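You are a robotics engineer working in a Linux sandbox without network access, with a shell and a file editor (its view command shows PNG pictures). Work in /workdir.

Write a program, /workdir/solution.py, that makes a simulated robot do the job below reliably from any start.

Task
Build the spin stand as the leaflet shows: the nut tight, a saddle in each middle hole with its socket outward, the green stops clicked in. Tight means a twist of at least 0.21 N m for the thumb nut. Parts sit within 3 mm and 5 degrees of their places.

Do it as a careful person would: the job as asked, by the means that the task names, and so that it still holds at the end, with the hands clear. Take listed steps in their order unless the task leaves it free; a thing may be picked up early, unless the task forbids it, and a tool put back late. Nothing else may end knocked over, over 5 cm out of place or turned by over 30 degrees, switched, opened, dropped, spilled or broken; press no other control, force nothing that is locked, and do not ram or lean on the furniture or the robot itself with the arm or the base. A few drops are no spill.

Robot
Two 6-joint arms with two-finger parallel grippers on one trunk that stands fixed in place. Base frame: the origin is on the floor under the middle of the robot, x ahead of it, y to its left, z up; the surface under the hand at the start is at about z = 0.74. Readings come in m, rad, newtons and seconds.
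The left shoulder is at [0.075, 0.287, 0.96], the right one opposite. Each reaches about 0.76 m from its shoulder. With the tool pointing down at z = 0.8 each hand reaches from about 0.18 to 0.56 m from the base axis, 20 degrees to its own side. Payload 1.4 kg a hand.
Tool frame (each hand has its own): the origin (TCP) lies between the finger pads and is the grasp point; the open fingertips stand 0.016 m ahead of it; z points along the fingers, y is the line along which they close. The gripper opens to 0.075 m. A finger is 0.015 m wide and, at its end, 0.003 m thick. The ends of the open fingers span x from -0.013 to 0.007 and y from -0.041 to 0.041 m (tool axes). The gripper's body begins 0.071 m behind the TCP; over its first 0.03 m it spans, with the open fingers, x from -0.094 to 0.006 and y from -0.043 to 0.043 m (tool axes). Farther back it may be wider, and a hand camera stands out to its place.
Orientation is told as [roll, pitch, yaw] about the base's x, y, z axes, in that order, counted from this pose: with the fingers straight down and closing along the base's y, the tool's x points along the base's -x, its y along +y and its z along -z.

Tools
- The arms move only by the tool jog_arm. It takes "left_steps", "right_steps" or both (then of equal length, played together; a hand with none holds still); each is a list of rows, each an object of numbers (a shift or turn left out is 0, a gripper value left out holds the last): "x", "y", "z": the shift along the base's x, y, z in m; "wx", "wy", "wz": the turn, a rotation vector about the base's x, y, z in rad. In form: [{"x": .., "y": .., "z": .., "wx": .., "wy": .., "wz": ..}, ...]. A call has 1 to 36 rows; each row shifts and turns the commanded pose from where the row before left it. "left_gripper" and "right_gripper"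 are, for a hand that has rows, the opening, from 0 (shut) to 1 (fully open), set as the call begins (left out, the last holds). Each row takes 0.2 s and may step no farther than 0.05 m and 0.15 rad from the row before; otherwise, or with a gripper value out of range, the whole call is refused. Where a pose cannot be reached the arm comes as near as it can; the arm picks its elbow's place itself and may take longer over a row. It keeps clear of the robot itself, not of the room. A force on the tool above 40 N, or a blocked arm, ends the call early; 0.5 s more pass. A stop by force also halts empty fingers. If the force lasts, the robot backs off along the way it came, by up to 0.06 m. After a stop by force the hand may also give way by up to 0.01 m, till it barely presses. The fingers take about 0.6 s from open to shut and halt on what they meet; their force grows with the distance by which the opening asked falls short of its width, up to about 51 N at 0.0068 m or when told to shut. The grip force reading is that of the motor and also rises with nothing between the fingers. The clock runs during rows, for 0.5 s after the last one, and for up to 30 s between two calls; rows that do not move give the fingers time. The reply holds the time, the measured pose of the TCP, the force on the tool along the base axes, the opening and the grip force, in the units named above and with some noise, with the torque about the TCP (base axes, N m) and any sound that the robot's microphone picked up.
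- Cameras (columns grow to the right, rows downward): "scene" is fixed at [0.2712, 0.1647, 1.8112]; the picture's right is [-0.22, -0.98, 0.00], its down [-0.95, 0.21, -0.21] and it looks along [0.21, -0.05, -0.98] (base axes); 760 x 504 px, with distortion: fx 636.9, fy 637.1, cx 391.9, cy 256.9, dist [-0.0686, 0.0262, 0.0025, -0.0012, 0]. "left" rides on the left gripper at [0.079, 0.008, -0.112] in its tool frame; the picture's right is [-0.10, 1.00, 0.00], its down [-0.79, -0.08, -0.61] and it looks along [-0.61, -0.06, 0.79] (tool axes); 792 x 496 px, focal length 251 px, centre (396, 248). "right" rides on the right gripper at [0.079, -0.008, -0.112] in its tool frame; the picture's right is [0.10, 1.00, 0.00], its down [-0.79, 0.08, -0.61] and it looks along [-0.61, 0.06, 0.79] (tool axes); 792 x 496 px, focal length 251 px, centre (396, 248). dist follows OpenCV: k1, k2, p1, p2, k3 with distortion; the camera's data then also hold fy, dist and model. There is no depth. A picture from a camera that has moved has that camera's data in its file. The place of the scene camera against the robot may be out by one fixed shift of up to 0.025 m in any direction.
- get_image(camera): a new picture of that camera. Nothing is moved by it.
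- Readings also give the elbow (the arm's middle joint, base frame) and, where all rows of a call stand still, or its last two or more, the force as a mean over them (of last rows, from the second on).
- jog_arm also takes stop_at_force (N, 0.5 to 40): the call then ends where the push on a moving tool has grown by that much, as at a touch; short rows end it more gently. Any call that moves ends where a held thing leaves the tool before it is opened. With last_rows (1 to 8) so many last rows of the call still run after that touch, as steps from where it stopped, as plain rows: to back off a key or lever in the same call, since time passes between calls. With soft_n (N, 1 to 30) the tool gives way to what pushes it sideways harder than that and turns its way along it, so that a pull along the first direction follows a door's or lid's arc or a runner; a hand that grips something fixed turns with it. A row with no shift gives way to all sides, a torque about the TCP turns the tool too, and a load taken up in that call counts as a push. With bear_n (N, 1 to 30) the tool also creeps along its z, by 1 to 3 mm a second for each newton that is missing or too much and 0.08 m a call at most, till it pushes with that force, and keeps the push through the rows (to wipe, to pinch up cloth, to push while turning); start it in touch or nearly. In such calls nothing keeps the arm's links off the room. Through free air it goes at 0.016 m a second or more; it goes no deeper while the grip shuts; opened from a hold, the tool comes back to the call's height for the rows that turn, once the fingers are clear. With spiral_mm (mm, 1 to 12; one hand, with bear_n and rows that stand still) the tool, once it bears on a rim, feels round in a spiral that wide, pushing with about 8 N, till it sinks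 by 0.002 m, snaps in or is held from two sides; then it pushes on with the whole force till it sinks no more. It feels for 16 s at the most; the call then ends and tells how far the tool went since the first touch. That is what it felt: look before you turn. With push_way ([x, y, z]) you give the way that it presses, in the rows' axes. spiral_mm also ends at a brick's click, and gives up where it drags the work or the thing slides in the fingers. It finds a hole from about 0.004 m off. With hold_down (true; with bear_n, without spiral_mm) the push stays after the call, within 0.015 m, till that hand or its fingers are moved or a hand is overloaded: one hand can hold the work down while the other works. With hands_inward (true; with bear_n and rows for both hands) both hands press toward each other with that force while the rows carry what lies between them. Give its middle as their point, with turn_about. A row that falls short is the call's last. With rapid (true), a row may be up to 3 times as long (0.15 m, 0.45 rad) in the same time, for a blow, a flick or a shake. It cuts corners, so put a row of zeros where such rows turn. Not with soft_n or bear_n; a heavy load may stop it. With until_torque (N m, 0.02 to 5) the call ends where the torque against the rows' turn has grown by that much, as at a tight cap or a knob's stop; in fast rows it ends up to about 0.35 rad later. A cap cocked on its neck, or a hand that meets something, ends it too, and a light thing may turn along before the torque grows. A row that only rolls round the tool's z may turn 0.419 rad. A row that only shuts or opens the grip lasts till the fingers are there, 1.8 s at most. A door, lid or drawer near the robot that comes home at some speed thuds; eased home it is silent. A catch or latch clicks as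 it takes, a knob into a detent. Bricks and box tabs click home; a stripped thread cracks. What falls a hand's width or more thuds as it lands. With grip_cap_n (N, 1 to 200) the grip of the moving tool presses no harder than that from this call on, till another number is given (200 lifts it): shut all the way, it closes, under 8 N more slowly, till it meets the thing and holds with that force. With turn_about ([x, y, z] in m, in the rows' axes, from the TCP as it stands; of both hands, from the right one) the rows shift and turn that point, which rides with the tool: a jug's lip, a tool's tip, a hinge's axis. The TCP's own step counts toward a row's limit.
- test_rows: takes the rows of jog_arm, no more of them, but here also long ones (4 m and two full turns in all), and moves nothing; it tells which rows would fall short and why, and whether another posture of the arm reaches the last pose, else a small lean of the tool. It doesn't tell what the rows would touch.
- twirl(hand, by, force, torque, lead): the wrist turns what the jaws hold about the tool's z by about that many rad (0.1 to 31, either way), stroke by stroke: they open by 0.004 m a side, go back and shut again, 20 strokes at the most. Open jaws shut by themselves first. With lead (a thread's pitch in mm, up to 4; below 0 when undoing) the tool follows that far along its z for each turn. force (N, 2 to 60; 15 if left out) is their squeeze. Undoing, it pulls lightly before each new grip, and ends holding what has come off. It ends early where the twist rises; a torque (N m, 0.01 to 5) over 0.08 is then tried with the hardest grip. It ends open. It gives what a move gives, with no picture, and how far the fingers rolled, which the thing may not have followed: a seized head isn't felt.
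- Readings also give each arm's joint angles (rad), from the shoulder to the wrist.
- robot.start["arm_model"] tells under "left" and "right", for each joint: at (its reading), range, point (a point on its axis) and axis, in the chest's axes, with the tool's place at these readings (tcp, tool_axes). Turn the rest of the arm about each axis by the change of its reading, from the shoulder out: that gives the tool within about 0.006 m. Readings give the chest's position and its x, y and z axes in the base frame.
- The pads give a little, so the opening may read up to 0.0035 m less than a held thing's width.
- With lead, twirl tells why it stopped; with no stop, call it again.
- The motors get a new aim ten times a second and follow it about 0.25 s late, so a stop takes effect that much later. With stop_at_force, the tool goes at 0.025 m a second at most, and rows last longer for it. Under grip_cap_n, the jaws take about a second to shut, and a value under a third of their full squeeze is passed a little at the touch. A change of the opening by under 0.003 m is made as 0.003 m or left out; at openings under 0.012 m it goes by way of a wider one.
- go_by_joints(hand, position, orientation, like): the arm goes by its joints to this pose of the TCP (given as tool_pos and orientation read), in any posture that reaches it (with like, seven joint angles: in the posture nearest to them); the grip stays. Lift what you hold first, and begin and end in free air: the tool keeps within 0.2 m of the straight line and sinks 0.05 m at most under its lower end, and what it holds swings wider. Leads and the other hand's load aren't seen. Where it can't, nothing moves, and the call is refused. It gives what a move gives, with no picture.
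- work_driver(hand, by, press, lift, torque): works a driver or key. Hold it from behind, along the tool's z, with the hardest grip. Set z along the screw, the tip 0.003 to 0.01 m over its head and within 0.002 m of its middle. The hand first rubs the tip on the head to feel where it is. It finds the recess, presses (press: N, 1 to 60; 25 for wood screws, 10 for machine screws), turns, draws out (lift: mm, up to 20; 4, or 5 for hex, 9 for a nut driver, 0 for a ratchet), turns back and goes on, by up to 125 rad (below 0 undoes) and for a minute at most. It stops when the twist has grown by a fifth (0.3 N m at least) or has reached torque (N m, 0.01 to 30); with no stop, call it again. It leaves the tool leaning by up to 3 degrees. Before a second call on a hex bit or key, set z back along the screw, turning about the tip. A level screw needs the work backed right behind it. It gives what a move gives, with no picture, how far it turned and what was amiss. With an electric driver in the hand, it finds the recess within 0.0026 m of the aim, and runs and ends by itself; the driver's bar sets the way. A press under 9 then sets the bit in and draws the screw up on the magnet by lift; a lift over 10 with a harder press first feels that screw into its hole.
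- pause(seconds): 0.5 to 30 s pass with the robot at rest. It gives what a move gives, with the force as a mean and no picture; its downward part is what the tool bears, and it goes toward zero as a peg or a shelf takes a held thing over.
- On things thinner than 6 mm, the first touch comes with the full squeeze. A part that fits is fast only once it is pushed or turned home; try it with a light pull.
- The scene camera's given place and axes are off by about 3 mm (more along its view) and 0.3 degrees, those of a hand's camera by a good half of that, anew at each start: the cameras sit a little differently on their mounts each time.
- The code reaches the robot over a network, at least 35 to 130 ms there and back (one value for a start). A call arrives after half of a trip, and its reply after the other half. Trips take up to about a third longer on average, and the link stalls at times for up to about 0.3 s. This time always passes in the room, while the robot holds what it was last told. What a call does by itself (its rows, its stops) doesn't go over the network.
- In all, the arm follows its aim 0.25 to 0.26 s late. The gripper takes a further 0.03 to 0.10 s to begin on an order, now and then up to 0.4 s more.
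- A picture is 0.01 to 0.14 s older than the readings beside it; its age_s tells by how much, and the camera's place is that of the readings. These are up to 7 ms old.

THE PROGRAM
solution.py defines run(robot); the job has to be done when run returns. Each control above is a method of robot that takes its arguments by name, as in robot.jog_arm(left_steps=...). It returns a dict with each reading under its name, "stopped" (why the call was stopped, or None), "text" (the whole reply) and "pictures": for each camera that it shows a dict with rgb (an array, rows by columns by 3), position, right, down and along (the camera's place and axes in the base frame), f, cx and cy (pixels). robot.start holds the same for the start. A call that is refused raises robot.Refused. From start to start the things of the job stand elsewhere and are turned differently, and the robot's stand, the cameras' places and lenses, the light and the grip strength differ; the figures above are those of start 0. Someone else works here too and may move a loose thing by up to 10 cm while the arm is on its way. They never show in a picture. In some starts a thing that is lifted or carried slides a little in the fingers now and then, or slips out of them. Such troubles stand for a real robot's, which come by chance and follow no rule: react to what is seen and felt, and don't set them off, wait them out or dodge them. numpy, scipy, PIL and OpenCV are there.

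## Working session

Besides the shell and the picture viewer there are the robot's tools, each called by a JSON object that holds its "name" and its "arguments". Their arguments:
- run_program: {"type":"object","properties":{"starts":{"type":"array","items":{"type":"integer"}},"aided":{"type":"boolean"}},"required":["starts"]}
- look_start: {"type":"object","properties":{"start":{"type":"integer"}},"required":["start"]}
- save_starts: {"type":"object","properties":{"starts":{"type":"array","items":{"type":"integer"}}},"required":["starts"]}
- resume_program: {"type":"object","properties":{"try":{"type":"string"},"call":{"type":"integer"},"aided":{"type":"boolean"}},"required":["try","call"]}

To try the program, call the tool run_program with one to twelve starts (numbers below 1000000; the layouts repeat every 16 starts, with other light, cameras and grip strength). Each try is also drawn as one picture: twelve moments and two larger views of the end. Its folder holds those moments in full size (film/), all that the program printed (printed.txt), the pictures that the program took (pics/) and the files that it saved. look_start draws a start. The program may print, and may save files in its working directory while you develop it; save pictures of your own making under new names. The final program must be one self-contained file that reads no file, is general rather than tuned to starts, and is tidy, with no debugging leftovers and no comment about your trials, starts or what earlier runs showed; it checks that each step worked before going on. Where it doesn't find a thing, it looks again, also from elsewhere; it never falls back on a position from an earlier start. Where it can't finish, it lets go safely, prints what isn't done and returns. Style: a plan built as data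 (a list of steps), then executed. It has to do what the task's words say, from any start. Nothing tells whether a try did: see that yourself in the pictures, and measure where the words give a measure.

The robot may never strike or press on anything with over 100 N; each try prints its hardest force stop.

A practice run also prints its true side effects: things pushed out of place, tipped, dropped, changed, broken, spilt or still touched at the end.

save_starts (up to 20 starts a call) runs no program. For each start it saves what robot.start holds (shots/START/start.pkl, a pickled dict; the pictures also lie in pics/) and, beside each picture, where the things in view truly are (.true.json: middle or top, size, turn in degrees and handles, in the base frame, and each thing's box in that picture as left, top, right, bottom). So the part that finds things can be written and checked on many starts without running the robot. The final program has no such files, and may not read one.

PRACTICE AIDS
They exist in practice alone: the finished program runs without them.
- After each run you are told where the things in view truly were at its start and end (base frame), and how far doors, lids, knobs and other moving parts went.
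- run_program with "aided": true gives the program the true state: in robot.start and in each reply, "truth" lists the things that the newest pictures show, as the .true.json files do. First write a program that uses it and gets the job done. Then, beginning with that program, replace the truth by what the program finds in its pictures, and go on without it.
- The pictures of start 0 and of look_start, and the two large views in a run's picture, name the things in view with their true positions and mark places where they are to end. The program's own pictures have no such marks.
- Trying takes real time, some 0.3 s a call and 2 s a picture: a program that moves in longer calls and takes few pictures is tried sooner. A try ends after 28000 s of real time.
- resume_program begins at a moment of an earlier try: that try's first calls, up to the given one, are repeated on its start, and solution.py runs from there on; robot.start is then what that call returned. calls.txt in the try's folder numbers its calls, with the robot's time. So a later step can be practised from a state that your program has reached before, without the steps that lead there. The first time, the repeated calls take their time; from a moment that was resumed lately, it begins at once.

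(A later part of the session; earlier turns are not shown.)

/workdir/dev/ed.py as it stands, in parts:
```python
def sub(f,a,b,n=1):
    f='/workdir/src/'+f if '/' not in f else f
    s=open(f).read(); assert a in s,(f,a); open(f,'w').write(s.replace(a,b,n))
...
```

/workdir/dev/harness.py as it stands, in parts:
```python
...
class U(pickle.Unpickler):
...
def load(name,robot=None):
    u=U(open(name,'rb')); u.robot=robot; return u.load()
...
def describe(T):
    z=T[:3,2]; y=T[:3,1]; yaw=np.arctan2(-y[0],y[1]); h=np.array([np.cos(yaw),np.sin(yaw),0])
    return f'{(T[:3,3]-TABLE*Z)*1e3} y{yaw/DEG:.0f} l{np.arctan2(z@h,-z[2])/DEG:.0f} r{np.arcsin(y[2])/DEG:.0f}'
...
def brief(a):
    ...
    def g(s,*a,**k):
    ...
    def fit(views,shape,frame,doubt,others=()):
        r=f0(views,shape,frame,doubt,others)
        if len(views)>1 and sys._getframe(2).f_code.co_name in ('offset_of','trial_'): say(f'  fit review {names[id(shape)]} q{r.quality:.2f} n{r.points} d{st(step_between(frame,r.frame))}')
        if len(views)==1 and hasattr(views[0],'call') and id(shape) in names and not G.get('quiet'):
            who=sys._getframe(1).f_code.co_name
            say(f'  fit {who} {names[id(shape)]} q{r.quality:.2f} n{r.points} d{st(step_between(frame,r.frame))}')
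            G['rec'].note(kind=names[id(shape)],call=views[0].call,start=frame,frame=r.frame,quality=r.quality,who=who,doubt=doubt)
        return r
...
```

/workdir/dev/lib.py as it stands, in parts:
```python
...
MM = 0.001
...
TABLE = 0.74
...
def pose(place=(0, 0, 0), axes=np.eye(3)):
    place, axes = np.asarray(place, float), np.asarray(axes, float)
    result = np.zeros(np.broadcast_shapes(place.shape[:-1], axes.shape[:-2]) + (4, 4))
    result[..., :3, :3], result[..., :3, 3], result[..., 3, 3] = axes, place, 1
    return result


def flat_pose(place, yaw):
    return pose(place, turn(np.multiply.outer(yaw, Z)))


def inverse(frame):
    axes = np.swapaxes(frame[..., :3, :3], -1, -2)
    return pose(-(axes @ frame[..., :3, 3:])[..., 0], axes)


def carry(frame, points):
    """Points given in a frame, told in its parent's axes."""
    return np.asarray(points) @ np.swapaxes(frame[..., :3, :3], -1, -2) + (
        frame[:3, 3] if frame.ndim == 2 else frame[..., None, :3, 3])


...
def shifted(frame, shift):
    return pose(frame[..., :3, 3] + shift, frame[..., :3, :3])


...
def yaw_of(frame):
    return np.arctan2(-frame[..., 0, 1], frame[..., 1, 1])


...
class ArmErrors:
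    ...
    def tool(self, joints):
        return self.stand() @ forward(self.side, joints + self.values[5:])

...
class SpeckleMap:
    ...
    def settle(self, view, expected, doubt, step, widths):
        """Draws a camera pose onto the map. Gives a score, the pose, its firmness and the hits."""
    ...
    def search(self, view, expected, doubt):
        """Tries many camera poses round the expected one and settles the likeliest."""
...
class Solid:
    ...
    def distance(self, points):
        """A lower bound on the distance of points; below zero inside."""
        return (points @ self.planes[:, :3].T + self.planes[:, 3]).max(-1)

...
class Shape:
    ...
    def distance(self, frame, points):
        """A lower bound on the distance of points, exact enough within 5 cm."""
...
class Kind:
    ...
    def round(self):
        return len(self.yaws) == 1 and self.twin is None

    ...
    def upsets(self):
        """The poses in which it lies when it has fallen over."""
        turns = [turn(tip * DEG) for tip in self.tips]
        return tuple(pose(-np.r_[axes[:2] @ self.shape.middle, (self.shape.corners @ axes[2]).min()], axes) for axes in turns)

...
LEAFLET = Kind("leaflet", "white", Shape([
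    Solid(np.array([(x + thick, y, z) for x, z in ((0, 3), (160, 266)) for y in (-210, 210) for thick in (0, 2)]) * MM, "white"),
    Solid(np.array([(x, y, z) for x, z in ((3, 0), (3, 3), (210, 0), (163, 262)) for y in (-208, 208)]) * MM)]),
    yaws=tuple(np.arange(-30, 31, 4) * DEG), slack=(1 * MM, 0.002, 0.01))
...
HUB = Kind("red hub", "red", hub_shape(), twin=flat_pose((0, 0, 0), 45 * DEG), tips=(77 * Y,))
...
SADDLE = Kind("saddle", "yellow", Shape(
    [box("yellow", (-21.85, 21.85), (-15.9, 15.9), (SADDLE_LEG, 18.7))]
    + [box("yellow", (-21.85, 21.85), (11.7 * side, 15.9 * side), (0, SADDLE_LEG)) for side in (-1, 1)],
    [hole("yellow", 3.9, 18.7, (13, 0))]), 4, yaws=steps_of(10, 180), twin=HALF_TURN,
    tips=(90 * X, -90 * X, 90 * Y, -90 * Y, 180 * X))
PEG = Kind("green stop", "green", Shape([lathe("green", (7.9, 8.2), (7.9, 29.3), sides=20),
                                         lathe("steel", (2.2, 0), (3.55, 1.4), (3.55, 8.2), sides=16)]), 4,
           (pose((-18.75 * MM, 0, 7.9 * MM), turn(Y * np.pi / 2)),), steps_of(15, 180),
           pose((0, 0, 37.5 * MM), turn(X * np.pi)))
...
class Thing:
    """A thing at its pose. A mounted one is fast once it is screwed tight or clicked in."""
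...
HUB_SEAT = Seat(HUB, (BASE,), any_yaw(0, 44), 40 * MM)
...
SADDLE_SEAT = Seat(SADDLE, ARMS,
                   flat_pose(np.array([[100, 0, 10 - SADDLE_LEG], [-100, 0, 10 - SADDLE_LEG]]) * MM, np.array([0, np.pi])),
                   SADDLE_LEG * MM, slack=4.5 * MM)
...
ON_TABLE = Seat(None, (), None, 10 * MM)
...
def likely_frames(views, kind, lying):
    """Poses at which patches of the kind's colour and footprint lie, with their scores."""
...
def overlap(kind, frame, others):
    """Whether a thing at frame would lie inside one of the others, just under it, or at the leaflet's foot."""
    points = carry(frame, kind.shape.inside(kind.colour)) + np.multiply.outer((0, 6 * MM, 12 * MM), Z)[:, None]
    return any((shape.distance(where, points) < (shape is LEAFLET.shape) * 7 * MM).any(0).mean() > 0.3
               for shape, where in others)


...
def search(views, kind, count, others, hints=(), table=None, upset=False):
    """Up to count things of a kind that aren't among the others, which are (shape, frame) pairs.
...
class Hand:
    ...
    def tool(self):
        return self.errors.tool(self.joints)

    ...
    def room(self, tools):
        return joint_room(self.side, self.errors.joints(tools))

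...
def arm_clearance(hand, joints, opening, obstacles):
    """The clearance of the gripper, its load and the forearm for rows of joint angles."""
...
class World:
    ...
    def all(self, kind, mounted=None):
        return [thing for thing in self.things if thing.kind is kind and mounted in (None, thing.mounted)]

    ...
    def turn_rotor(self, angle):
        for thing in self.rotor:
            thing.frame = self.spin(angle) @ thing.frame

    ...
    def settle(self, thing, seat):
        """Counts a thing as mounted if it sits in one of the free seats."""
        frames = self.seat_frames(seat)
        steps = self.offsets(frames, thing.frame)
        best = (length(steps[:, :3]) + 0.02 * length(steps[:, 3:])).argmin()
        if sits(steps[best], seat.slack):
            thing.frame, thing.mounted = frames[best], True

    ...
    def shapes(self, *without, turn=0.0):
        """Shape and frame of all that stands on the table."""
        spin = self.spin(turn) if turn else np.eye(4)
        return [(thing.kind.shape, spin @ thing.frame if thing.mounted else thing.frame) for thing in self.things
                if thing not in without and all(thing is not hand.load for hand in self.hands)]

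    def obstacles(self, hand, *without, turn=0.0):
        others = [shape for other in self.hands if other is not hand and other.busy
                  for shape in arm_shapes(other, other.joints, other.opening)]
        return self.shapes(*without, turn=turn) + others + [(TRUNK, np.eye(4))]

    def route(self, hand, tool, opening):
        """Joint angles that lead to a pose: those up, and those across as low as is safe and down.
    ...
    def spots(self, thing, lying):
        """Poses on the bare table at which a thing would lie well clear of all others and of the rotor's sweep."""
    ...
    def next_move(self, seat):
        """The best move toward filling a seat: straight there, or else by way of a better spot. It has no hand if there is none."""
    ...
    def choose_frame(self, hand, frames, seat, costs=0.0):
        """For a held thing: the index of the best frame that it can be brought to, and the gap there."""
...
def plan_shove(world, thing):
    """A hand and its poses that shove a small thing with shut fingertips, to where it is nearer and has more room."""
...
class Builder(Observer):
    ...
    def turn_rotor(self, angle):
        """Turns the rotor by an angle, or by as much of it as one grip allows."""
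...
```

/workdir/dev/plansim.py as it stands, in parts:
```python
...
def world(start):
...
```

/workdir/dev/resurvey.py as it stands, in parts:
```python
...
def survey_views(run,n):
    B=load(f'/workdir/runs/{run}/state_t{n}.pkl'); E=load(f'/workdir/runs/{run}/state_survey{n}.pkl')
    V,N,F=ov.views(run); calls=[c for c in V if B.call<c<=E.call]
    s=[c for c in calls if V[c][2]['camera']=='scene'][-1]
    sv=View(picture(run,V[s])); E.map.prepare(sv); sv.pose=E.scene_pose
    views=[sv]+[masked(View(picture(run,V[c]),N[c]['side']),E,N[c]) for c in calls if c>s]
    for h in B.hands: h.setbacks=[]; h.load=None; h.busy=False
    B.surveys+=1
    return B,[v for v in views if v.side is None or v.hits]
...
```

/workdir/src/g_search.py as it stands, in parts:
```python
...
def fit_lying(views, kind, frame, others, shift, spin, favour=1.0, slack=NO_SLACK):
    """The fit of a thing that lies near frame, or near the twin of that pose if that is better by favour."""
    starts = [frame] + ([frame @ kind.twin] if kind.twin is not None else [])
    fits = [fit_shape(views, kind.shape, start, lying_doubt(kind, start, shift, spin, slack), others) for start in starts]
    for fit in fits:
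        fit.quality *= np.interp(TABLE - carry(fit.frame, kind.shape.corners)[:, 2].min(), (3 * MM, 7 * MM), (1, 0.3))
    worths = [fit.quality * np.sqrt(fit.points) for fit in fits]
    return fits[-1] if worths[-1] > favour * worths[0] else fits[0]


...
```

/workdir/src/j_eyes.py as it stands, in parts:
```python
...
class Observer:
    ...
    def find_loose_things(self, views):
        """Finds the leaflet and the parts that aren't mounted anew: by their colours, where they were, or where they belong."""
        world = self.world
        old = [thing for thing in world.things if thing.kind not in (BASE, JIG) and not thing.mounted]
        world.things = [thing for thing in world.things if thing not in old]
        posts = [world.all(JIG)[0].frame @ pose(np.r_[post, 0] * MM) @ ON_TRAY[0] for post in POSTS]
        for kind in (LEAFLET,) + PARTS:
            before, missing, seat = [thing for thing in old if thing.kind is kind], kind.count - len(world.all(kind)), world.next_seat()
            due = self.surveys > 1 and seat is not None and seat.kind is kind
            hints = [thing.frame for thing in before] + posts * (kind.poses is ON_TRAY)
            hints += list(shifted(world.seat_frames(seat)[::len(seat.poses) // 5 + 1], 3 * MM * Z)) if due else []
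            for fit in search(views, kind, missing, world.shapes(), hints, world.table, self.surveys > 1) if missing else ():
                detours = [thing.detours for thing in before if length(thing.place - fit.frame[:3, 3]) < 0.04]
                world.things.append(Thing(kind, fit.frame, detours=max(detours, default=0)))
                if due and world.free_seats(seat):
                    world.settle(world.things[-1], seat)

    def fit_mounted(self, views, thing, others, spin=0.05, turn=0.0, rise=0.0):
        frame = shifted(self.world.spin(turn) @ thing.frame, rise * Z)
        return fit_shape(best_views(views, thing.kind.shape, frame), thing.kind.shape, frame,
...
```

```bash
cd /workdir && sed -i 's/for c in calls if c>s\]/for c in calls if c>s and c in N]/' dev/resurvey.py && python3 dev/resurvey.py 030_start55 4 | grep -E "search (silver|saddle|red)|after" | cut -c1-200| sed 's/.*\] \([0-9.]*\)$/t \1/'; (timeout 550 python3 dev/plansim.py 13 5 7 1 8 > tmp/p1.txt 2>&1 &  timeout 550 python3 dev/plansim.py 0 6 14 15 9 > tmp/p2.txt 2>&1; wait); cat tmp/p1.txt tmp/p2.txt | sed 's/\[[^]]*\]//g' | cut -c1-330
```

```text
   0 search silver arm 1 silver arm@[731 134   0] q0.46
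   0 search saddle 4 saddle@[324 -52   0] q0.62 saddle@[470 310   0] q0.60 saddle@[393 431   0] q0.58 saddle@[511 246   0] q0.54
t 27.00959348678589
13  25s E:gre3.7 bea0.2g3 bal1.3g4 bea0.8g2 red0.1 DRAG A:sil9.0 sil0.1g7 A:bla3.6 bla0.5g8 cla3.1g5 thu0.1 screw160 sad0.1 sad0.1 sad0.6 T90 sad2.9g1 gre1.2 gre1.2 T30 gre1.3 A:gre10.7 gre1.2
5  43s bea1.5g4 bal3.4g5 bea2.9g2 red0.4 A:sil3.5 sil0.8g8 DRAG A:bla3.9 bla0.8g8 cla4.1g5 thu0.4 screw96 sad0.5 sad2.6g2 T120 sad1.8g2 T-30 A:sad3.5 T90 sad0.1 gre1.2 T-30 gre2.5 A:gre2.3 gre1.2 A:gre3.1 T90 gre1.2
7  41s E:gre3.4 bea1.3g4 bal1.3g4 bea1.4g2 red0.1 DRAG A:sil1.1 sil0.1g7 A:bla3.3 bla0.5g8 cla1.7g5 T30 thu0.2 screw160 sad0.1 sad0.1 sad1.9 T90 sad0.2 gre1.2 gre1.2 gre2.2 A:gre2.7 T60 gre1.2
1  13s E:gre2.3 bea0.2g3 bal1.2g4 bea0.8g2 red0.1 A:sil1.7 sil0.1g7 A:bla3.8 bla0.1g8 cla2.7g5 thu3.9 screw156 sad0.1 sad0.4 sad1.4 T120 sad0.7 gre1.2 gre1.7 T-30 gre1.7 A:gre4.7 gre2.3
8  14s bea0.5g4 bal0.7g4 bea0.5g2 red0.4 A:sil2.4 sil0.6g8 A:bla3.6 bla1.6g8 cla0.6g5 thu0.6 screw156 sad0.5 sad1.6g1 T-60 sad0.4 T-90 sad2.3g2 gre1.3 gre1.3 A:gre7.5 T-60 gre1.3 A:gre2.3 T30 gre1.2
0  29s bea1.3g4 bal1.3g4 bea1.3g2 red0.1 A:sil2.0 sil0.1g7 A:bla4.3 bla0.4g8 cla1.6g5 thu1.0 screw136 sad0.1 T-30 sad0.1 T-60 sad0.1 T120 sad0.2 gre1.2 T30 gre1.6 A:gre2.8 gre1.2 A:gre2.3 T60 gre1.2
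6  15s E:gre11.2 bea0.5g4 bal2.0g5 bea1.5g2 red0.1 A:sil1.3 sil0.1g7 A:bla3.7 bla0.2g8 cla2.7g5 thu0.1 screw160 sad0.1 sad0.7 T60 sad0.1 T60 sad2.0g2 gre1.2 gre1.2 gre2.0 A:gre2.4 gre1.6
14  29s E:sad1.8 bea1.3g4 bal1.3g4 bea1.3g2 red0.2 sil0.5g8 A:bla3.9 T-30 bla1.6g8 cla1.7g5 thu0.2 screw160 sad0.1 sad0.1 sad0.8 T120 sad0.1 gre1.2 gre1.2 T60 gre2.3 A:gre8.6 gre1.4
15  23s bea1.3g4 bal1.3g4 bea1.3g2 red0.1 A:sil1.3 sil0.5g8 A:bla4.8 T-30 bla1.6g8 cla1.6g5 thu0.2 screw160 sad0.1 sad1.1g5 sad1.8g2 T120 sad1.8g2 gre1.5 gre2.9 A:gre2.3 T-30 gre1.2 A:gre7.4 gre3.8
9  27s E:gre2.5 bea1.5g4 bal3.6g5 bea2.9g2 red0.4 A:sil4.1 sil0.7g8 A:bla5.6 bla1.2g8 cla4.0g5 thu0.4 screw116 sad0.1 sad0.2 sad3.4g2 T-120 sad3.1g2 gre1.4 gre2.8 T-120 gre1.2 A:gre4.0 T-90 gre1.2
```

```bash
cd /workdir && cat > tmp/b.py <<'E'
import sys; sys.path.insert(0,'/workdir/dev')
from resurvey import *
B,views=survey_views('030_start55','4'); W=B.world
old=W.all(LEAFLET)[0]; W.things.remove(old)
fs=search(views,LEAFLET,1,W.shapes(),[old.frame],W.table,True)
for f in fs: print('leaf',f.frame[:3,3]*1e3,yaw_of(f.frame)/DEG,f.quality); W.things.append(Thing(LEAFLET,f.frame))
for lying in SILVER_ARM.poses:
  for s,f in sorted(likely_frames(views,SILVER_ARM,lying),key=lambda g:-g[0])[:14]:
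    print(round(s*100),f[:3,3]*1e3,round(yaw_of(f)/DEG),overlap(SILVER_ARM,f,W.shapes()),round(W.table.distance(f[:3,3])*1e3))
E
python3 tmp/b.py; grep -E "^ *(29[5-9]|3[01][0-9]|32[0-2]) +(look|  look)" runs/030_start55/trace.txt | cut -c1-90 | head -3; python3 dev/ovs.py 030 55:294 55:366 -s 500 -c 2 >/dev/null 2>&1; ls runs/030_start55/pics | grep scene
```

```text
69 [628.0000 422.0000 750.0000] 114 False -186
45 [716.0000   6.0000 750.0000] 93 False -129
44 [710.0000 134.0000 750.0000] 90 False -141
42 [712.0000 104.0000 750.0000] 93 False -138
42 [714.0000  56.0000 750.0000] 93 False -133
38 [710.0000 208.0000 750.0000] 90 False -145
29 [190.0000 256.0000 750.0000] 3 False 73
29 [ 630.0000 -118.0000  750.0000] 90 True -209
26 [190.0000 666.0000 750.0000] 0 False 139
26 [ 494.0000 -576.0000  750.0000] 0 False 56
26 [ 444.0000 -576.0000  750.0000] 0 False 59
25 [ 856.0000 -130.0000  750.0000] 0 False 18
25 [ 366.0000 -572.0000  750.0000] 177 False 61
25 [ 346.0000 -572.0000  750.0000] 177 False 79
73 [636.0000 420.0000 740.0000] 114 False -189
47 [726.0000   8.0000 740.0000] 93 False -119
45 [720.0000 134.0000 740.0000] 90 False -131
43 [724.0000  50.0000 740.0000] 93 False -123
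43 [722.0000  92.0000 740.0000] 93 False -127
40 [720.0000 204.0000 740.0000] 90 False -135
32 [ 866.0000 -128.0000  740.0000] 0 False 27
29 [ 494.0000 -580.0000  740.0000] 0 False 60
28 [ 674.0000 -576.0000  740.0000] 0 False 46
28 [ 452.0000 -580.0000  740.0000] 0 False 62
28 [190.0000 250.0000 740.0000] 3 False 73
27 [ 562.0000 -580.0000  740.0000] 0 False 56
27 [ 526.0000 -580.0000  740.0000] 0 False 58
27 [ 638.0000 -124.0000  740.0000] 90 True -200
 300   look left hits 63/86 sd0.46 tool [368.1 187.7 232.3] y-17 l0 r-0 vs model [-0.3 -0.
 302   look left hits 16/29 sd0.80 tool [369.8 447.8 231.2] y18 l0 r8 vs model [-0.1  0.1 
 306   look left hits 31/38 sd0.81 tool [546.9 472.2 219.5] y6 l22 r-10 vs model [-0.4 -0.
000_scene.json
000_scene.png
004_scene.json
004_scene.png
1042_scene.json
1042_scene.png
120_scene.json
120_scene.png
184_scene.json
184_scene.png
282_scene.json
282_scene.png
338_scene.json
338_scene.png
387_scene.json
387_scene.png
805_scene.json
805_scene.png
```

```bash
cd /workdir && python3 - <<'E'
import sys; sys.path.insert(0,'/workdir/dev')
from ed import *
sub('/workdir/src/g_search.py','np.interp(TABLE - carry(fit.frame, kind.shape.corners)[:, 2].min(), (3 * MM, 7 * MM), (1, 0.3))','np.interp(carry(fit.frame, kind.shape.middle)[2] - TABLE, (-2 * MM, 1 * MM), (0.3, 1))')
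sub('/workdir/src/j_eyes.py','''                    world.settle(world.things[-1], seat)
''','''                    world.settle(world.things[-1], seat)
            if kind is LEAFLET and not world.all(kind):
                world.things += before
''')
E
python3 build.py; python3 dev/resurvey.py 030_start55 4 | grep -E "search (silver|leaf)|after" | cut -c1-200| sed 's/.*\] \([0-9.]*\)$/t \1/'
cat > tmp/a.py <<'E'
import sys; sys.path.insert(0,'/workdir/dev')
from harness import *
import time
B=load('/workdir/runs/030_start52/state_t1.pkl'); W=B.world; hand=B.hands[0]
sp,c=W.spots(hand.load,hand.load.kind.poses[-1]); i,gap=W.choose_frame(hand,sp,ON_TABLE,c); tool=shifted(sp[i],.03*Z)@inverse(hand.held)
t=time.time(); up,on=W.route(hand,tool,hand.opening); print(time.time()-t,len(on),arm_clearance(hand,np.array(on),hand.opening,W.obstacles(hand)).min()*1e3,[describe(hand.errors.tool(j)) for j in on[::15]])
B=load('/workdir/runs/030_start61/state_t4.pkl'); W=B.world
t=W.all(PEG,False)[0]; t0=time.time(); h,tools=plan_shove(W,t); print(time.time()-t0,h.side,describe(tools[0]),describe(tools[-1]),h.room(tools)*100)
B=load('/workdir/runs/030_start59/state_survey2.pkl'); W=B.world
t=W.all(SADDLE,False)[0]; t.frame=pose((.592,-.134,TABLE))@flat_pose((0,0,0),0.4)@SADDLE.upsets[-1]
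for k in range(4):
    t0=time.time(); m=W.next_move(SADDLE_SEAT); print(round(time.time()-t0),brief(m),m.spots is not None)
    if m.turn: W.turn_rotor(m.turn); continue
    if not m.spots: break
    h=m.hand; h.load,h.held,h.width=t,m.held,m.width; i,gap=W.choose_frame(h,*m.spots[:1],ON_TABLE,m.spots[1]); h.load=None; t.frame=m.spots[0][i]; t.detours+=3; print('  ->',brief(t),describe(t.frame@inverse(m.held)),gap)
B=load('/workdir/runs/030_start59/state_m3.pkl'); W=B.world
t=W.all(HUB,False)[0]
for yaw in (0,1.5,3,4.5):
    t.frame=flat_pose((.42,.25,TABLE),yaw)@HUB.upsets[0]; t0=time.time(); m=W.next_move(HUB_SEAT); print(round(time.time()-t0),brief(m),m.spots is not None)
E
python3 tmp/a.py
```

```text
   0 search leaflet 1 leaflet@[719  68  -4] q0.60
   0 search silver arm 1 silver arm@[634 421   0] q0.44
t 25.645439624786377
1.468050241470337 100 22.74830771870463 ['[598.5 -39.5 215.1] y87 l-29 r-22', '[ 478.8 -154.9  283.4] y30 l-2 r-42', '[ 389.3 -190.9  322.5] y-26 l40 r-34', '[ 376.5 -156.1  326.9] y-52 l44 r-7', '[424.9 -46.2 299.9] y-67 l31 r17', '[459.1 140.7 258.7] y-87 l-4 r21', '[400.8 344.7 224.3] y-98 l-27 r-8']
0.24497222900390625 right [690.5 -25.2  16.2] y135 l0 r-45 [681.6  25.7  16.2] y135 l0 r-45 [20.7 21.7 22.2 21.2 20.3 19.2 18.0 16.8]
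3 [right saddle@[ 592 -134   19]U[ 0  0 -1] [ 588.0 -138.3   17.7] y47 l44 r-0 open54 turn0 c6.4] True
  -> saddle@[ 388 -459   22]U[-1  0  0] [ 388.5 -458.3   27.7] y-100 l-46 r-0 0.002
1 [right saddle@[ 388 -459   22]U[-1  0  0] [ 391.5 -441.6   28.5] y-100 l52 r0 open46 turn0 c1.6] True
  -> saddle@[ 420 -480    0] [ 421.2 -473.5   17.9] y80 l-38 r-0 0.0
0 [right saddle@[ 420 -480    0] [ 419.8 -481.0   20.5] y-100 l0 r0 open46 turn0 c0.1] False
1 [left red hub@[382 250  17]U[-1  0  0] [435.0 250.0  36.5] y-0 l-24 r-0 open70 turn0 c4.8] True
1 [left red hub@[417 213  17]U[-1  0  0] [421.0 264.4  36.8] y-94 l32 r0 open70 turn0 c1.9] True
1 [left red hub@[457 245  17]U[-1  0  0] [406.3 251.9  37.1] y-8 l28 r0 open70 turn0 c2.0] True
1 [left red hub@[428 287  17]U[-1  0  0] [417.0 235.9  36.8] y78 l32 r0 open70 turn0 c1.9] True
```

```bash
cd /workdir; ls; wc -l src/*.py; ls runs | tail -5; cat dev/stub.py
```

```text
build.py
dev
mont.py
pics
runs
shots
solution.py
src
src_028
src_029
src_030
start0
tmp
   106 src/a_geometry.py
   103 src/b_kinematics.py
   144 src/c_views.py
   181 src/d_mapping.py
   125 src/e_shapes.py
   203 src/f_parts.py
    46 src/f_seats.py
   152 src/g_fitting.py
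   133 src/g_search.py
   159 src/h_hand.py
   566 src/i_planning.py
   238 src/j_eyes.py
   378 src/k_builder.py
  2534 total
030_start59
030_start61
030_start62
030_start63
031_start63
import sys; sys.path.insert(0,'/workdir/dev')
from harness import *
def run(robot):
    drive(begin(robot),troubles=12)
```

```bash
cd /workdir; cat src/k_builder.py
```

```text
# ---------------------------------------------------------------- building

HOVER = 5 * MM
TIGHT = 0.45
DRAG_FORCE = 3
UNCLICKED = 5.7 * MM


class Builder(Observer):
    """The skills that the plan's steps name."""

    def reach(self, move):
        """Comes down round a thing with open fingers."""
        hand, thing = move.hand, move.thing
        grip = inverse(thing.frame) @ move.tool
        top = carry(thing.frame, thing.kind.shape.corners)[:, 2].max()
        up = way_up(move.tool)
        hover = np.clip(top + 18 * MM - move.tool[2, 3] + move.opening / 2 * abs(move.tool[2, 1]), 8 * MM, 28 * MM) * up

        def goal(view):
            tool = (self.refit_carrier if thing.mounted else self.refit_lying)(hand, view, thing) @ grip
            change = step_between(move.tool, tool)
            if not thing.mounted and (length(change[:3]) > 6 * MM or length(change[3:]) > 0.2):
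                raise Surprise(f"the {thing.kind.name} lies otherwise")
            return shifted(tool, hover)

        heights = [height for height in (0.08, 0.06) if not thing.mounted and hand.room(shifted(move.tool, height * up)) > 0.06]
        self.go(hand, shifted(move.tool, max(heights, default=0.04) * up), move.opening)
        over = self.align(hand, goal, PAD, 1 if thing.mounted else 2)
        hand.glide_to(shifted(over, -hover))

    def take(self, move):
        hand, thing = move.hand, move.thing
        self.reach(move)
        if 1.2 * MM < hand.held_up < 4 * MM and hand.force[2] < 4:
            hand.glide_to(shifted(hand.aimed, -hand.held_up * Z))
        if hand.held_up > (2.5 if hand.force[2] > 16 else 6.5) * MM:
            raise Trouble(f"a finger came down on something at the {thing.kind.name}")
        hand.set_opening(0)
        if abs(hand.opening + 1 * MM - move.width) > 4.5 * MM:
            hand.set_opening(move.opening)
            self.world.things.remove(thing)
            raise Trouble(f"the fingers missed the {thing.kind.name}")
        hand.load, hand.width = thing, move.width
        hand.held = hand.taken = self.find_grip(hand, move.held)
        hand.rise(25 * MM)

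    def let_go(self, hand, play=7 * MM):
        hand.set_opening(hand.width + play)
        hand.load = None
        hand.rise(30 * MM)

    def slip_on(self, hand, over, seat, carrier, local, gap):
        """Lowers a held thing from over its seat, feeling for the hole if need be. Tells whether it may be let go."""
        def engaged():
            view = self.look(hand)
            off = (self.refit_held(hand, view) - self.refit_carrier(hand, view, carrier) @ local)[:3, 3]
            return length(off[:2]) < 6 * MM and off[2] < max(min(gap + 4 * MM, seat.travel - 2.5 * MM), seat.travel - 7 * MM)

        depth = seat.travel - gap + 1 * MM
        for part in [part for part in np.array([4.5, 9, 22, 36]) * MM if part < depth - 2.5 * MM] + [depth]:
            hand.glide_to(shifted(over, -(HOVER + part) * Z), SLOW / 2 if part < 11 * MM else SLOW)
            if hand.held_up > 7 * MM or hand.force[2] > 9:
                break
        if engaged():
            return True
        hand.feel_down()
        return engaged()

    def click(self, hand, over, depth):
        """Pushes a stop from over its socket ever harder, but not so hard that the stand tips. Tells whether it clicked."""
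        half, home = (shifted(over, -(HOVER + part) * Z) for part in (depth / 2, depth))
        hand.heard = ""
        hand.glide_to(half, SLOW / 2)
        for force in range(4, 25, 4):
            if "snap" not in hand.heard and hand.force[2] < 18:
                hand.press(half, force)
        for force in (4, 0):
            hand.press(home if "snap" in hand.heard else half, force)
        return "snap" in hand.heard

    def plug_in(self, hand, over, seat, saddle):
        """Pushes a held stop into its socket. Tells whether it clicked, or else sticks there so that the saddle lifts with it."""
        hand.load.fast = self.click(hand, over, seat.travel)
        if hand.load.fast:
            return True
        pushed = hand.tool
        hand.glide_to(shifted(pushed, 7 * MM * Z))
        view = self.look(hand)
        sticks = 3 * MM < self.offset_of([view], saddle, self.in_front(hand, view, saddle))[2] < 12 * MM
        for force in (4, 0) if sticks else ():
            hand.press(pushed, force)
        return sticks

    def set_down(self, hand, seat, carrier, local, gap, farther):
        """Brings a held thing into its seat, and keeps hold of it. It aims farther off along the line of sight."""
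        above, planned = (seat.travel + HOVER) * Z, hand.held

        def goal(view):
            held = inverse(view.tool) @ self.refit_held(hand, view)
            slide = step_between(planned, hand.held)
            if length(slide[:3]) > 4 * MM or length(slide[3:]) > 0.1:
                raise Surprise(f"the {hand.load.kind.name} has slid in the fingers")
            frame = self.refit_carrier(hand, view, carrier) @ local
            return shifted(frame, above + farther * unit((frame[:3, 3] - view.place) * (1, 1, 0))) @ inverse(held)

        self.go(hand, shifted(carrier.frame @ local, above + 12 * MM * Z) @ inverse(hand.held), hand.opening)
        over = self.align(hand, goal, hand.held[:3, 3], 3)
        if not (self.plug_in(hand, over, seat, carrier) if seat.clicks else self.slip_on(hand, over, seat, carrier, local, gap)):
            hand.glide_to(shifted(over, 8 * MM * Z))
            hand.setbacks.append(over)
            raise Surprise(f"the {hand.load.kind.name} has missed its place")

    def put_down(self, hand, spots, costs):
        """Lays the held thing on the best of some free spots, or else where it lay; on its edge, if it has swung far in the fingers."""
        self.refit_held(hand, self.look(hand))
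        spots, costs = np.r_[spots, [hand.load.frame]], np.r_[costs, 30]
        try:
            frames, (index, gap) = spots, self.world.choose_frame(hand, spots, ON_TABLE, costs)
        except Trouble:
            frames = spots @ inverse(hand.taken) @ hand.held
            frames = shifted(frames, max(TABLE - carry(frames[0], hand.load.kind.shape.corners)[:, 2].min(), 0) * Z)
            index, gap = self.world.choose_frame(hand, frames, ON_TABLE, costs)
        self.go(hand, shifted(frames[index], 30 * MM * Z) @ inverse(hand.held), hand.opening)
        over = self.align(hand, lambda view: shifted(frames[index], 10 * MM * Z) @ inverse(hand.held), PAD, 1)
        hand.glide_to(shifted(over, (gap - 11 * MM) * Z))
        hand.load.frame, hand.load.detours = spots[index], hand.load.detours + 3
        self.let_go(hand)

    def lay_aside(self, move):
        self.take(move)
        self.put_down(move.hand, *move.spots)

    def drag(self, thing):
        """Draws a bar over the table with shut fingertips, for as long as it follows as planned."""
        hand, tools, frames = plan_drag(self.world, thing)
        self.reach(Move(hand, thing, tools[0], 0.0))
        lag = (hand.aimed - tools[0])[:3, 3]
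        for last in range(7, len(tools) + 7, 7):
            last = min(last, len(tools) - 1)
            hand.press(shifted(tools[max(last - 7, 0):last + 1], lag), DRAG_FORCE)
            view = self.look(hand)
            reached = length((tools - view.tool)[:last + 1, :2, 3]).argmin()
            lag[:2] += 0.5 * (tools[last] - view.tool)[:2, 3]
            thing.frame = frames[reached]
            self.refit_lying(hand, view, thing, 6 * MM)
            if length(carry(thing.frame, SPINE) - carry(frames[reached], SPINE)).max() > 15 * MM:
                break
        hand.press(hand.tool, 0)
        hand.rise(60 * MM)
        self.refit_lying(hand, self.look(hand), thing, 4 * MM)

    def shove(self, thing):
        """Pushes a small thing some way over the table with shut fingertips, and looks for it anew."""
        if thing.aloft:
            raise Trouble(f"there is no way to take the {thing.kind.name}")
        hand, tools = plan_shove(self.world, thing)
        self.reach(Move(hand, thing, tools[0], 0.0))
        hand.follow(hand.joints_for(shifted(tools, (hand.aimed - tools[0])[:3, 3])), SLOW)
        hand.rise(30 * MM)
        self.survey()

    @contextlib.contextmanager
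    def replanning(self):
        """A surprise while the hands are empty only calls for a new plan."""
        try:
            yield
        except Surprise:
            if any(hand.load for hand in self.hands):
                raise

    def make_room(self):
        """Lays aside the small parts that would be hard to take from under the rotor."""
        for seat in () if self.world.rotor else (SADDLE_SEAT, PEG_SEAT):
            for move in itertools.islice(iter(lambda: self.world.early_move(seat), None), 8):
                with self.replanning():
                    self.lay_aside(move)

    def free_hands(self):
        """Lets go of whatever the hands hold, and parks them."""
        for hand in sorted(self.hands, key=lambda hand: hand.busy):
            if not hand.parked:
                hand.setbacks.append(hand.tool)
            if hand.lost_load:
                self.world.things.remove(hand.load)
                hand.load = None
            if hand.load:
                self.put_down(hand, *self.world.spots(hand.load, hand.load.kind.poses[-1]))
            elif self.world.things and not hand.parked:
                hand.set_opening(hand.opening + 7 * MM)
                hand.rise(30 * MM)
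            hand.busy = False
            self.park(hand)

    def turn_rotor(self, angle):
        """Turns the rotor by an angle, or by as much of it as one grip allows."""
        for angle in (angle, angle / 2, angle / 4):
            move = next(self.world.rotor_grips(self.hands, angle), None)
            if move:
                break
        else:
            raise Trouble("no grip to turn the rotor by")
        hand = move.hand
        self.reach(move)
        hand.set_opening(0 if move.thing.kind is HUB else move.width + 2 * MM)
        hand.follow(hand.joints_for(self.world.spin(np.linspace(0, angle, 30)) @ hand.aimed), 0.4)
        self.world.turn_rotor(angle)
        hand.set_opening(move.opening)
        hand.rise(25 * MM)
        self.refit_carrier(hand, self.look(hand), move.thing)

    def fetch(self, seat):
        """Gets a part for a seat into a hand, and gives that hand."""
        for _ in range(12):
            move = self.world.next_move(seat)
            with self.replanning():
                if move.hand is None:
                    (self.drag if move.thing.kind in ARMS else self.shove)(move.thing)
                elif move.turn:
                    self.turn_rotor(move.turn)
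                elif move.spots:
                    self.lay_aside(move)
                else:
                    self.take(move)
                    return move.hand
        raise Trouble(f"no good grip on the {seat.kind.name}")

    def mount(self, seat):
        hand = self.fetch(seat)
        thing, free = hand.load, self.world.free_seats(seat)
        for farther in np.array([0, 0, -1.3, 1.3]) * MM:
            index, gap = self.world.choose_frame(hand, self.world.seat_frames(seat), seat)
            carrier, local = free[index]
            with contextlib.suppress(Surprise):
                self.set_down(hand, seat, carrier, local, gap, farther)
                break
        else:
            raise Trouble(f"the {thing.kind.name} doesn't go into its place")
        thing.frame, thing.mounted = carrier.frame @ local, True
        try:
            self.let_go(hand, 18 * MM if seat.clicks else 7 * MM)
            self.check_seated(hand, thing, seat.slack, thing if thing.kind in (HUB, *ARMS) else carrier)
        except Trouble:
            thing.mounted = False
            raise
        for hand in self.hands:
            hand.setbacks = []

    def check_seated(self, hand, thing, slack, guide):
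        view = self.look(hand)
        self.refit_carrier(hand, view, guide)
        if not sits(self.offset_of([view], thing, self.in_front(hand, view, thing)), slack):
            raise Trouble(f"the {thing.kind.name} doesn't sit right")

    def press_home(self, stop):
        """Pushes with shut fingertips on a stop that stands in its socket without having clicked."""
        world = self.world
        saddle = min(world.all(SADDLE, True), key=lambda saddle: length(saddle.place - stop.place))

        def approach(turn=0.0):
            return fingertip_tools(world, stop, carry(world.spin(turn) @ stop.frame, [(STOP_TOP + UNCLICKED + HOVER) * Z]))

        for _ in range(4):
            if not approach():
                self.turn_rotor(next(filter(approach, TURNS), np.pi))
        hand, (tool,) = approach()
        self.reach(Move(hand, saddle, tool, 0.0))
        self.click(hand, hand.aimed, UNCLICKED)
        hand.rise(25 * MM)
        self.check_seated(hand, stop, SNUG, saddle)
        stop.fast = True

    def fill(self, seat):
        """Mounts parts till no seat of this kind is free, and sees that those which click have done so."""
        while True:
            for thing in self.world.all(seat.kind, True):
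                if seat.clicks and not thing.fast:
                    self.press_home(thing)
            if not self.world.free_seats(seat):
                return
            self.mount(seat)

    def tighten(self):
        """Screws the nut down stroke by stroke, while the other hand keeps the rotor from turning."""
        hub, nut = self.world.all(HUB)[0], self.world.all(NUT)[0]
        if nut.fast:
            return
        (holder, hand, arc), planned = self.world.plan_screwing(), hub.place
        self.reach(holder)
        holder.hand.set_opening(holder.width + 3 * MM)
        holder.hand.busy = True
        middle = arc[len(arc) // 2]
        self.go(hand, shifted(middle, 0.04 * Z), SCREWING_OPENING)
        over = self.align(hand, lambda view: shifted(middle, self.refit_carrier(hand, view, hub)[:3, 3] - planned + 0.02 * Z), PAD, 2)
        hand.glide_to(shifted(over, -0.02 * Z))
        arc, lift, seated = shifted(arc, (hand.aimed - middle)[:3, 3]), 0.0, False
        for _ in range(1000 // len(arc)):
            joints = hand.joints_for(shifted(arc, lift * Z))
            back = joints[length(joints - hand.aim).argmin()::-1]
            hand.play(np.vstack([hand.aim, paced(hand.side, [hand.aim, *back], 1.0)]), SCREWING_OPENING)
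            lift += 0.4 * (arc[0] - hand.tool)[2, 3]
            hand.set_opening(0)
            if not seated:
                seated = hand.play(paced(hand.side, joints, 0.6), until_torque=0.3)
            elif self.pull_tight(hand, joints):
                break
            else:
                seated = False
        else:
            raise Trouble("the nut doesn't come tight")
        hand.set_opening(SCREWING_OPENING)
        hand.rise(30 * MM)
        nut.frame = hub.frame @ raised(64)
        self.check_seated(hand, nut, SNUG, hub)
        nut.fast = True
        self.park(hand)
        holder.hand.busy = False
        holder.hand.set_opening(holder.opening)
        holder.hand.rise(25 * MM)
        self.refit_carrier(holder.hand, self.look(holder.hand), holder.thing)

    def pull_tight(self, hand, joints):
        """Turns on in small steps till the twist, read at rest, is enough."""
        for aim in joints[1:]:
            hand.play([aim] * 2)
            if hand.twist > TIGHT:
                return True
        return False

    def inspect(self):
        self.survey()
        if self.world.next_seat() or not all(stop.fast for stop in self.world.all(PEG)):
            raise Trouble("a part is not in its place")


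# ---------------------------------------------------------------- the job

# A step that is done already does nothing, so after any trouble the plan is begun anew.
PLAN = [
    ("freeing the hands", Builder.free_hands),
    ("looking over the table", Builder.survey),
    ("making room for the rotor", Builder.make_room),
    ("the lower bearing ring", Builder.fill, LOWER_RING_SEAT),
    ("the ball cage", Builder.fill, CAGE_SEAT),
    ("the upper bearing ring", Builder.fill, UPPER_RING_SEAT),
    ("the red hub", Builder.fill, HUB_SEAT),
    ("the silver arm", Builder.fill, SILVER_SEAT),
    ("the black arm", Builder.fill, BLACK_SEAT),
    ("the clamp disc", Builder.fill, DISC_SEAT),
    ("the thumb nut", Builder.fill, NUT_SEAT),
    ("tightening the thumb nut", Builder.tighten),
    ("the saddles", Builder.fill, SADDLE_SEAT),
    ("the green stops", Builder.fill, PEG_SEAT),
    ("the last look", Builder.inspect),
]
TRIES = 8


def run(robot):
    carry_out(Builder(robot), PLAN)


def carry_out(builder, plan):
    """Goes through the plan till it is done, or has failed TRIES times with no further part mounted."""
    failures, reached = collections.Counter(), 0
    while max(failures.values(), default=0) < TRIES:
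        try:
            for index, (name, skill, *arguments) in enumerate(plan):
                reached = max(reached, index)
                skill(builder, *arguments)
            print("The spin stand is built.")
            return
        except Exception as trouble:
            print(f"Trouble with {name}: {trouble}")
            failures[len(builder.world.rotor)] += 1
        builder.free_hands()
    print("Not done:", ", ".join(step[0] for step in plan[reached:]))
```

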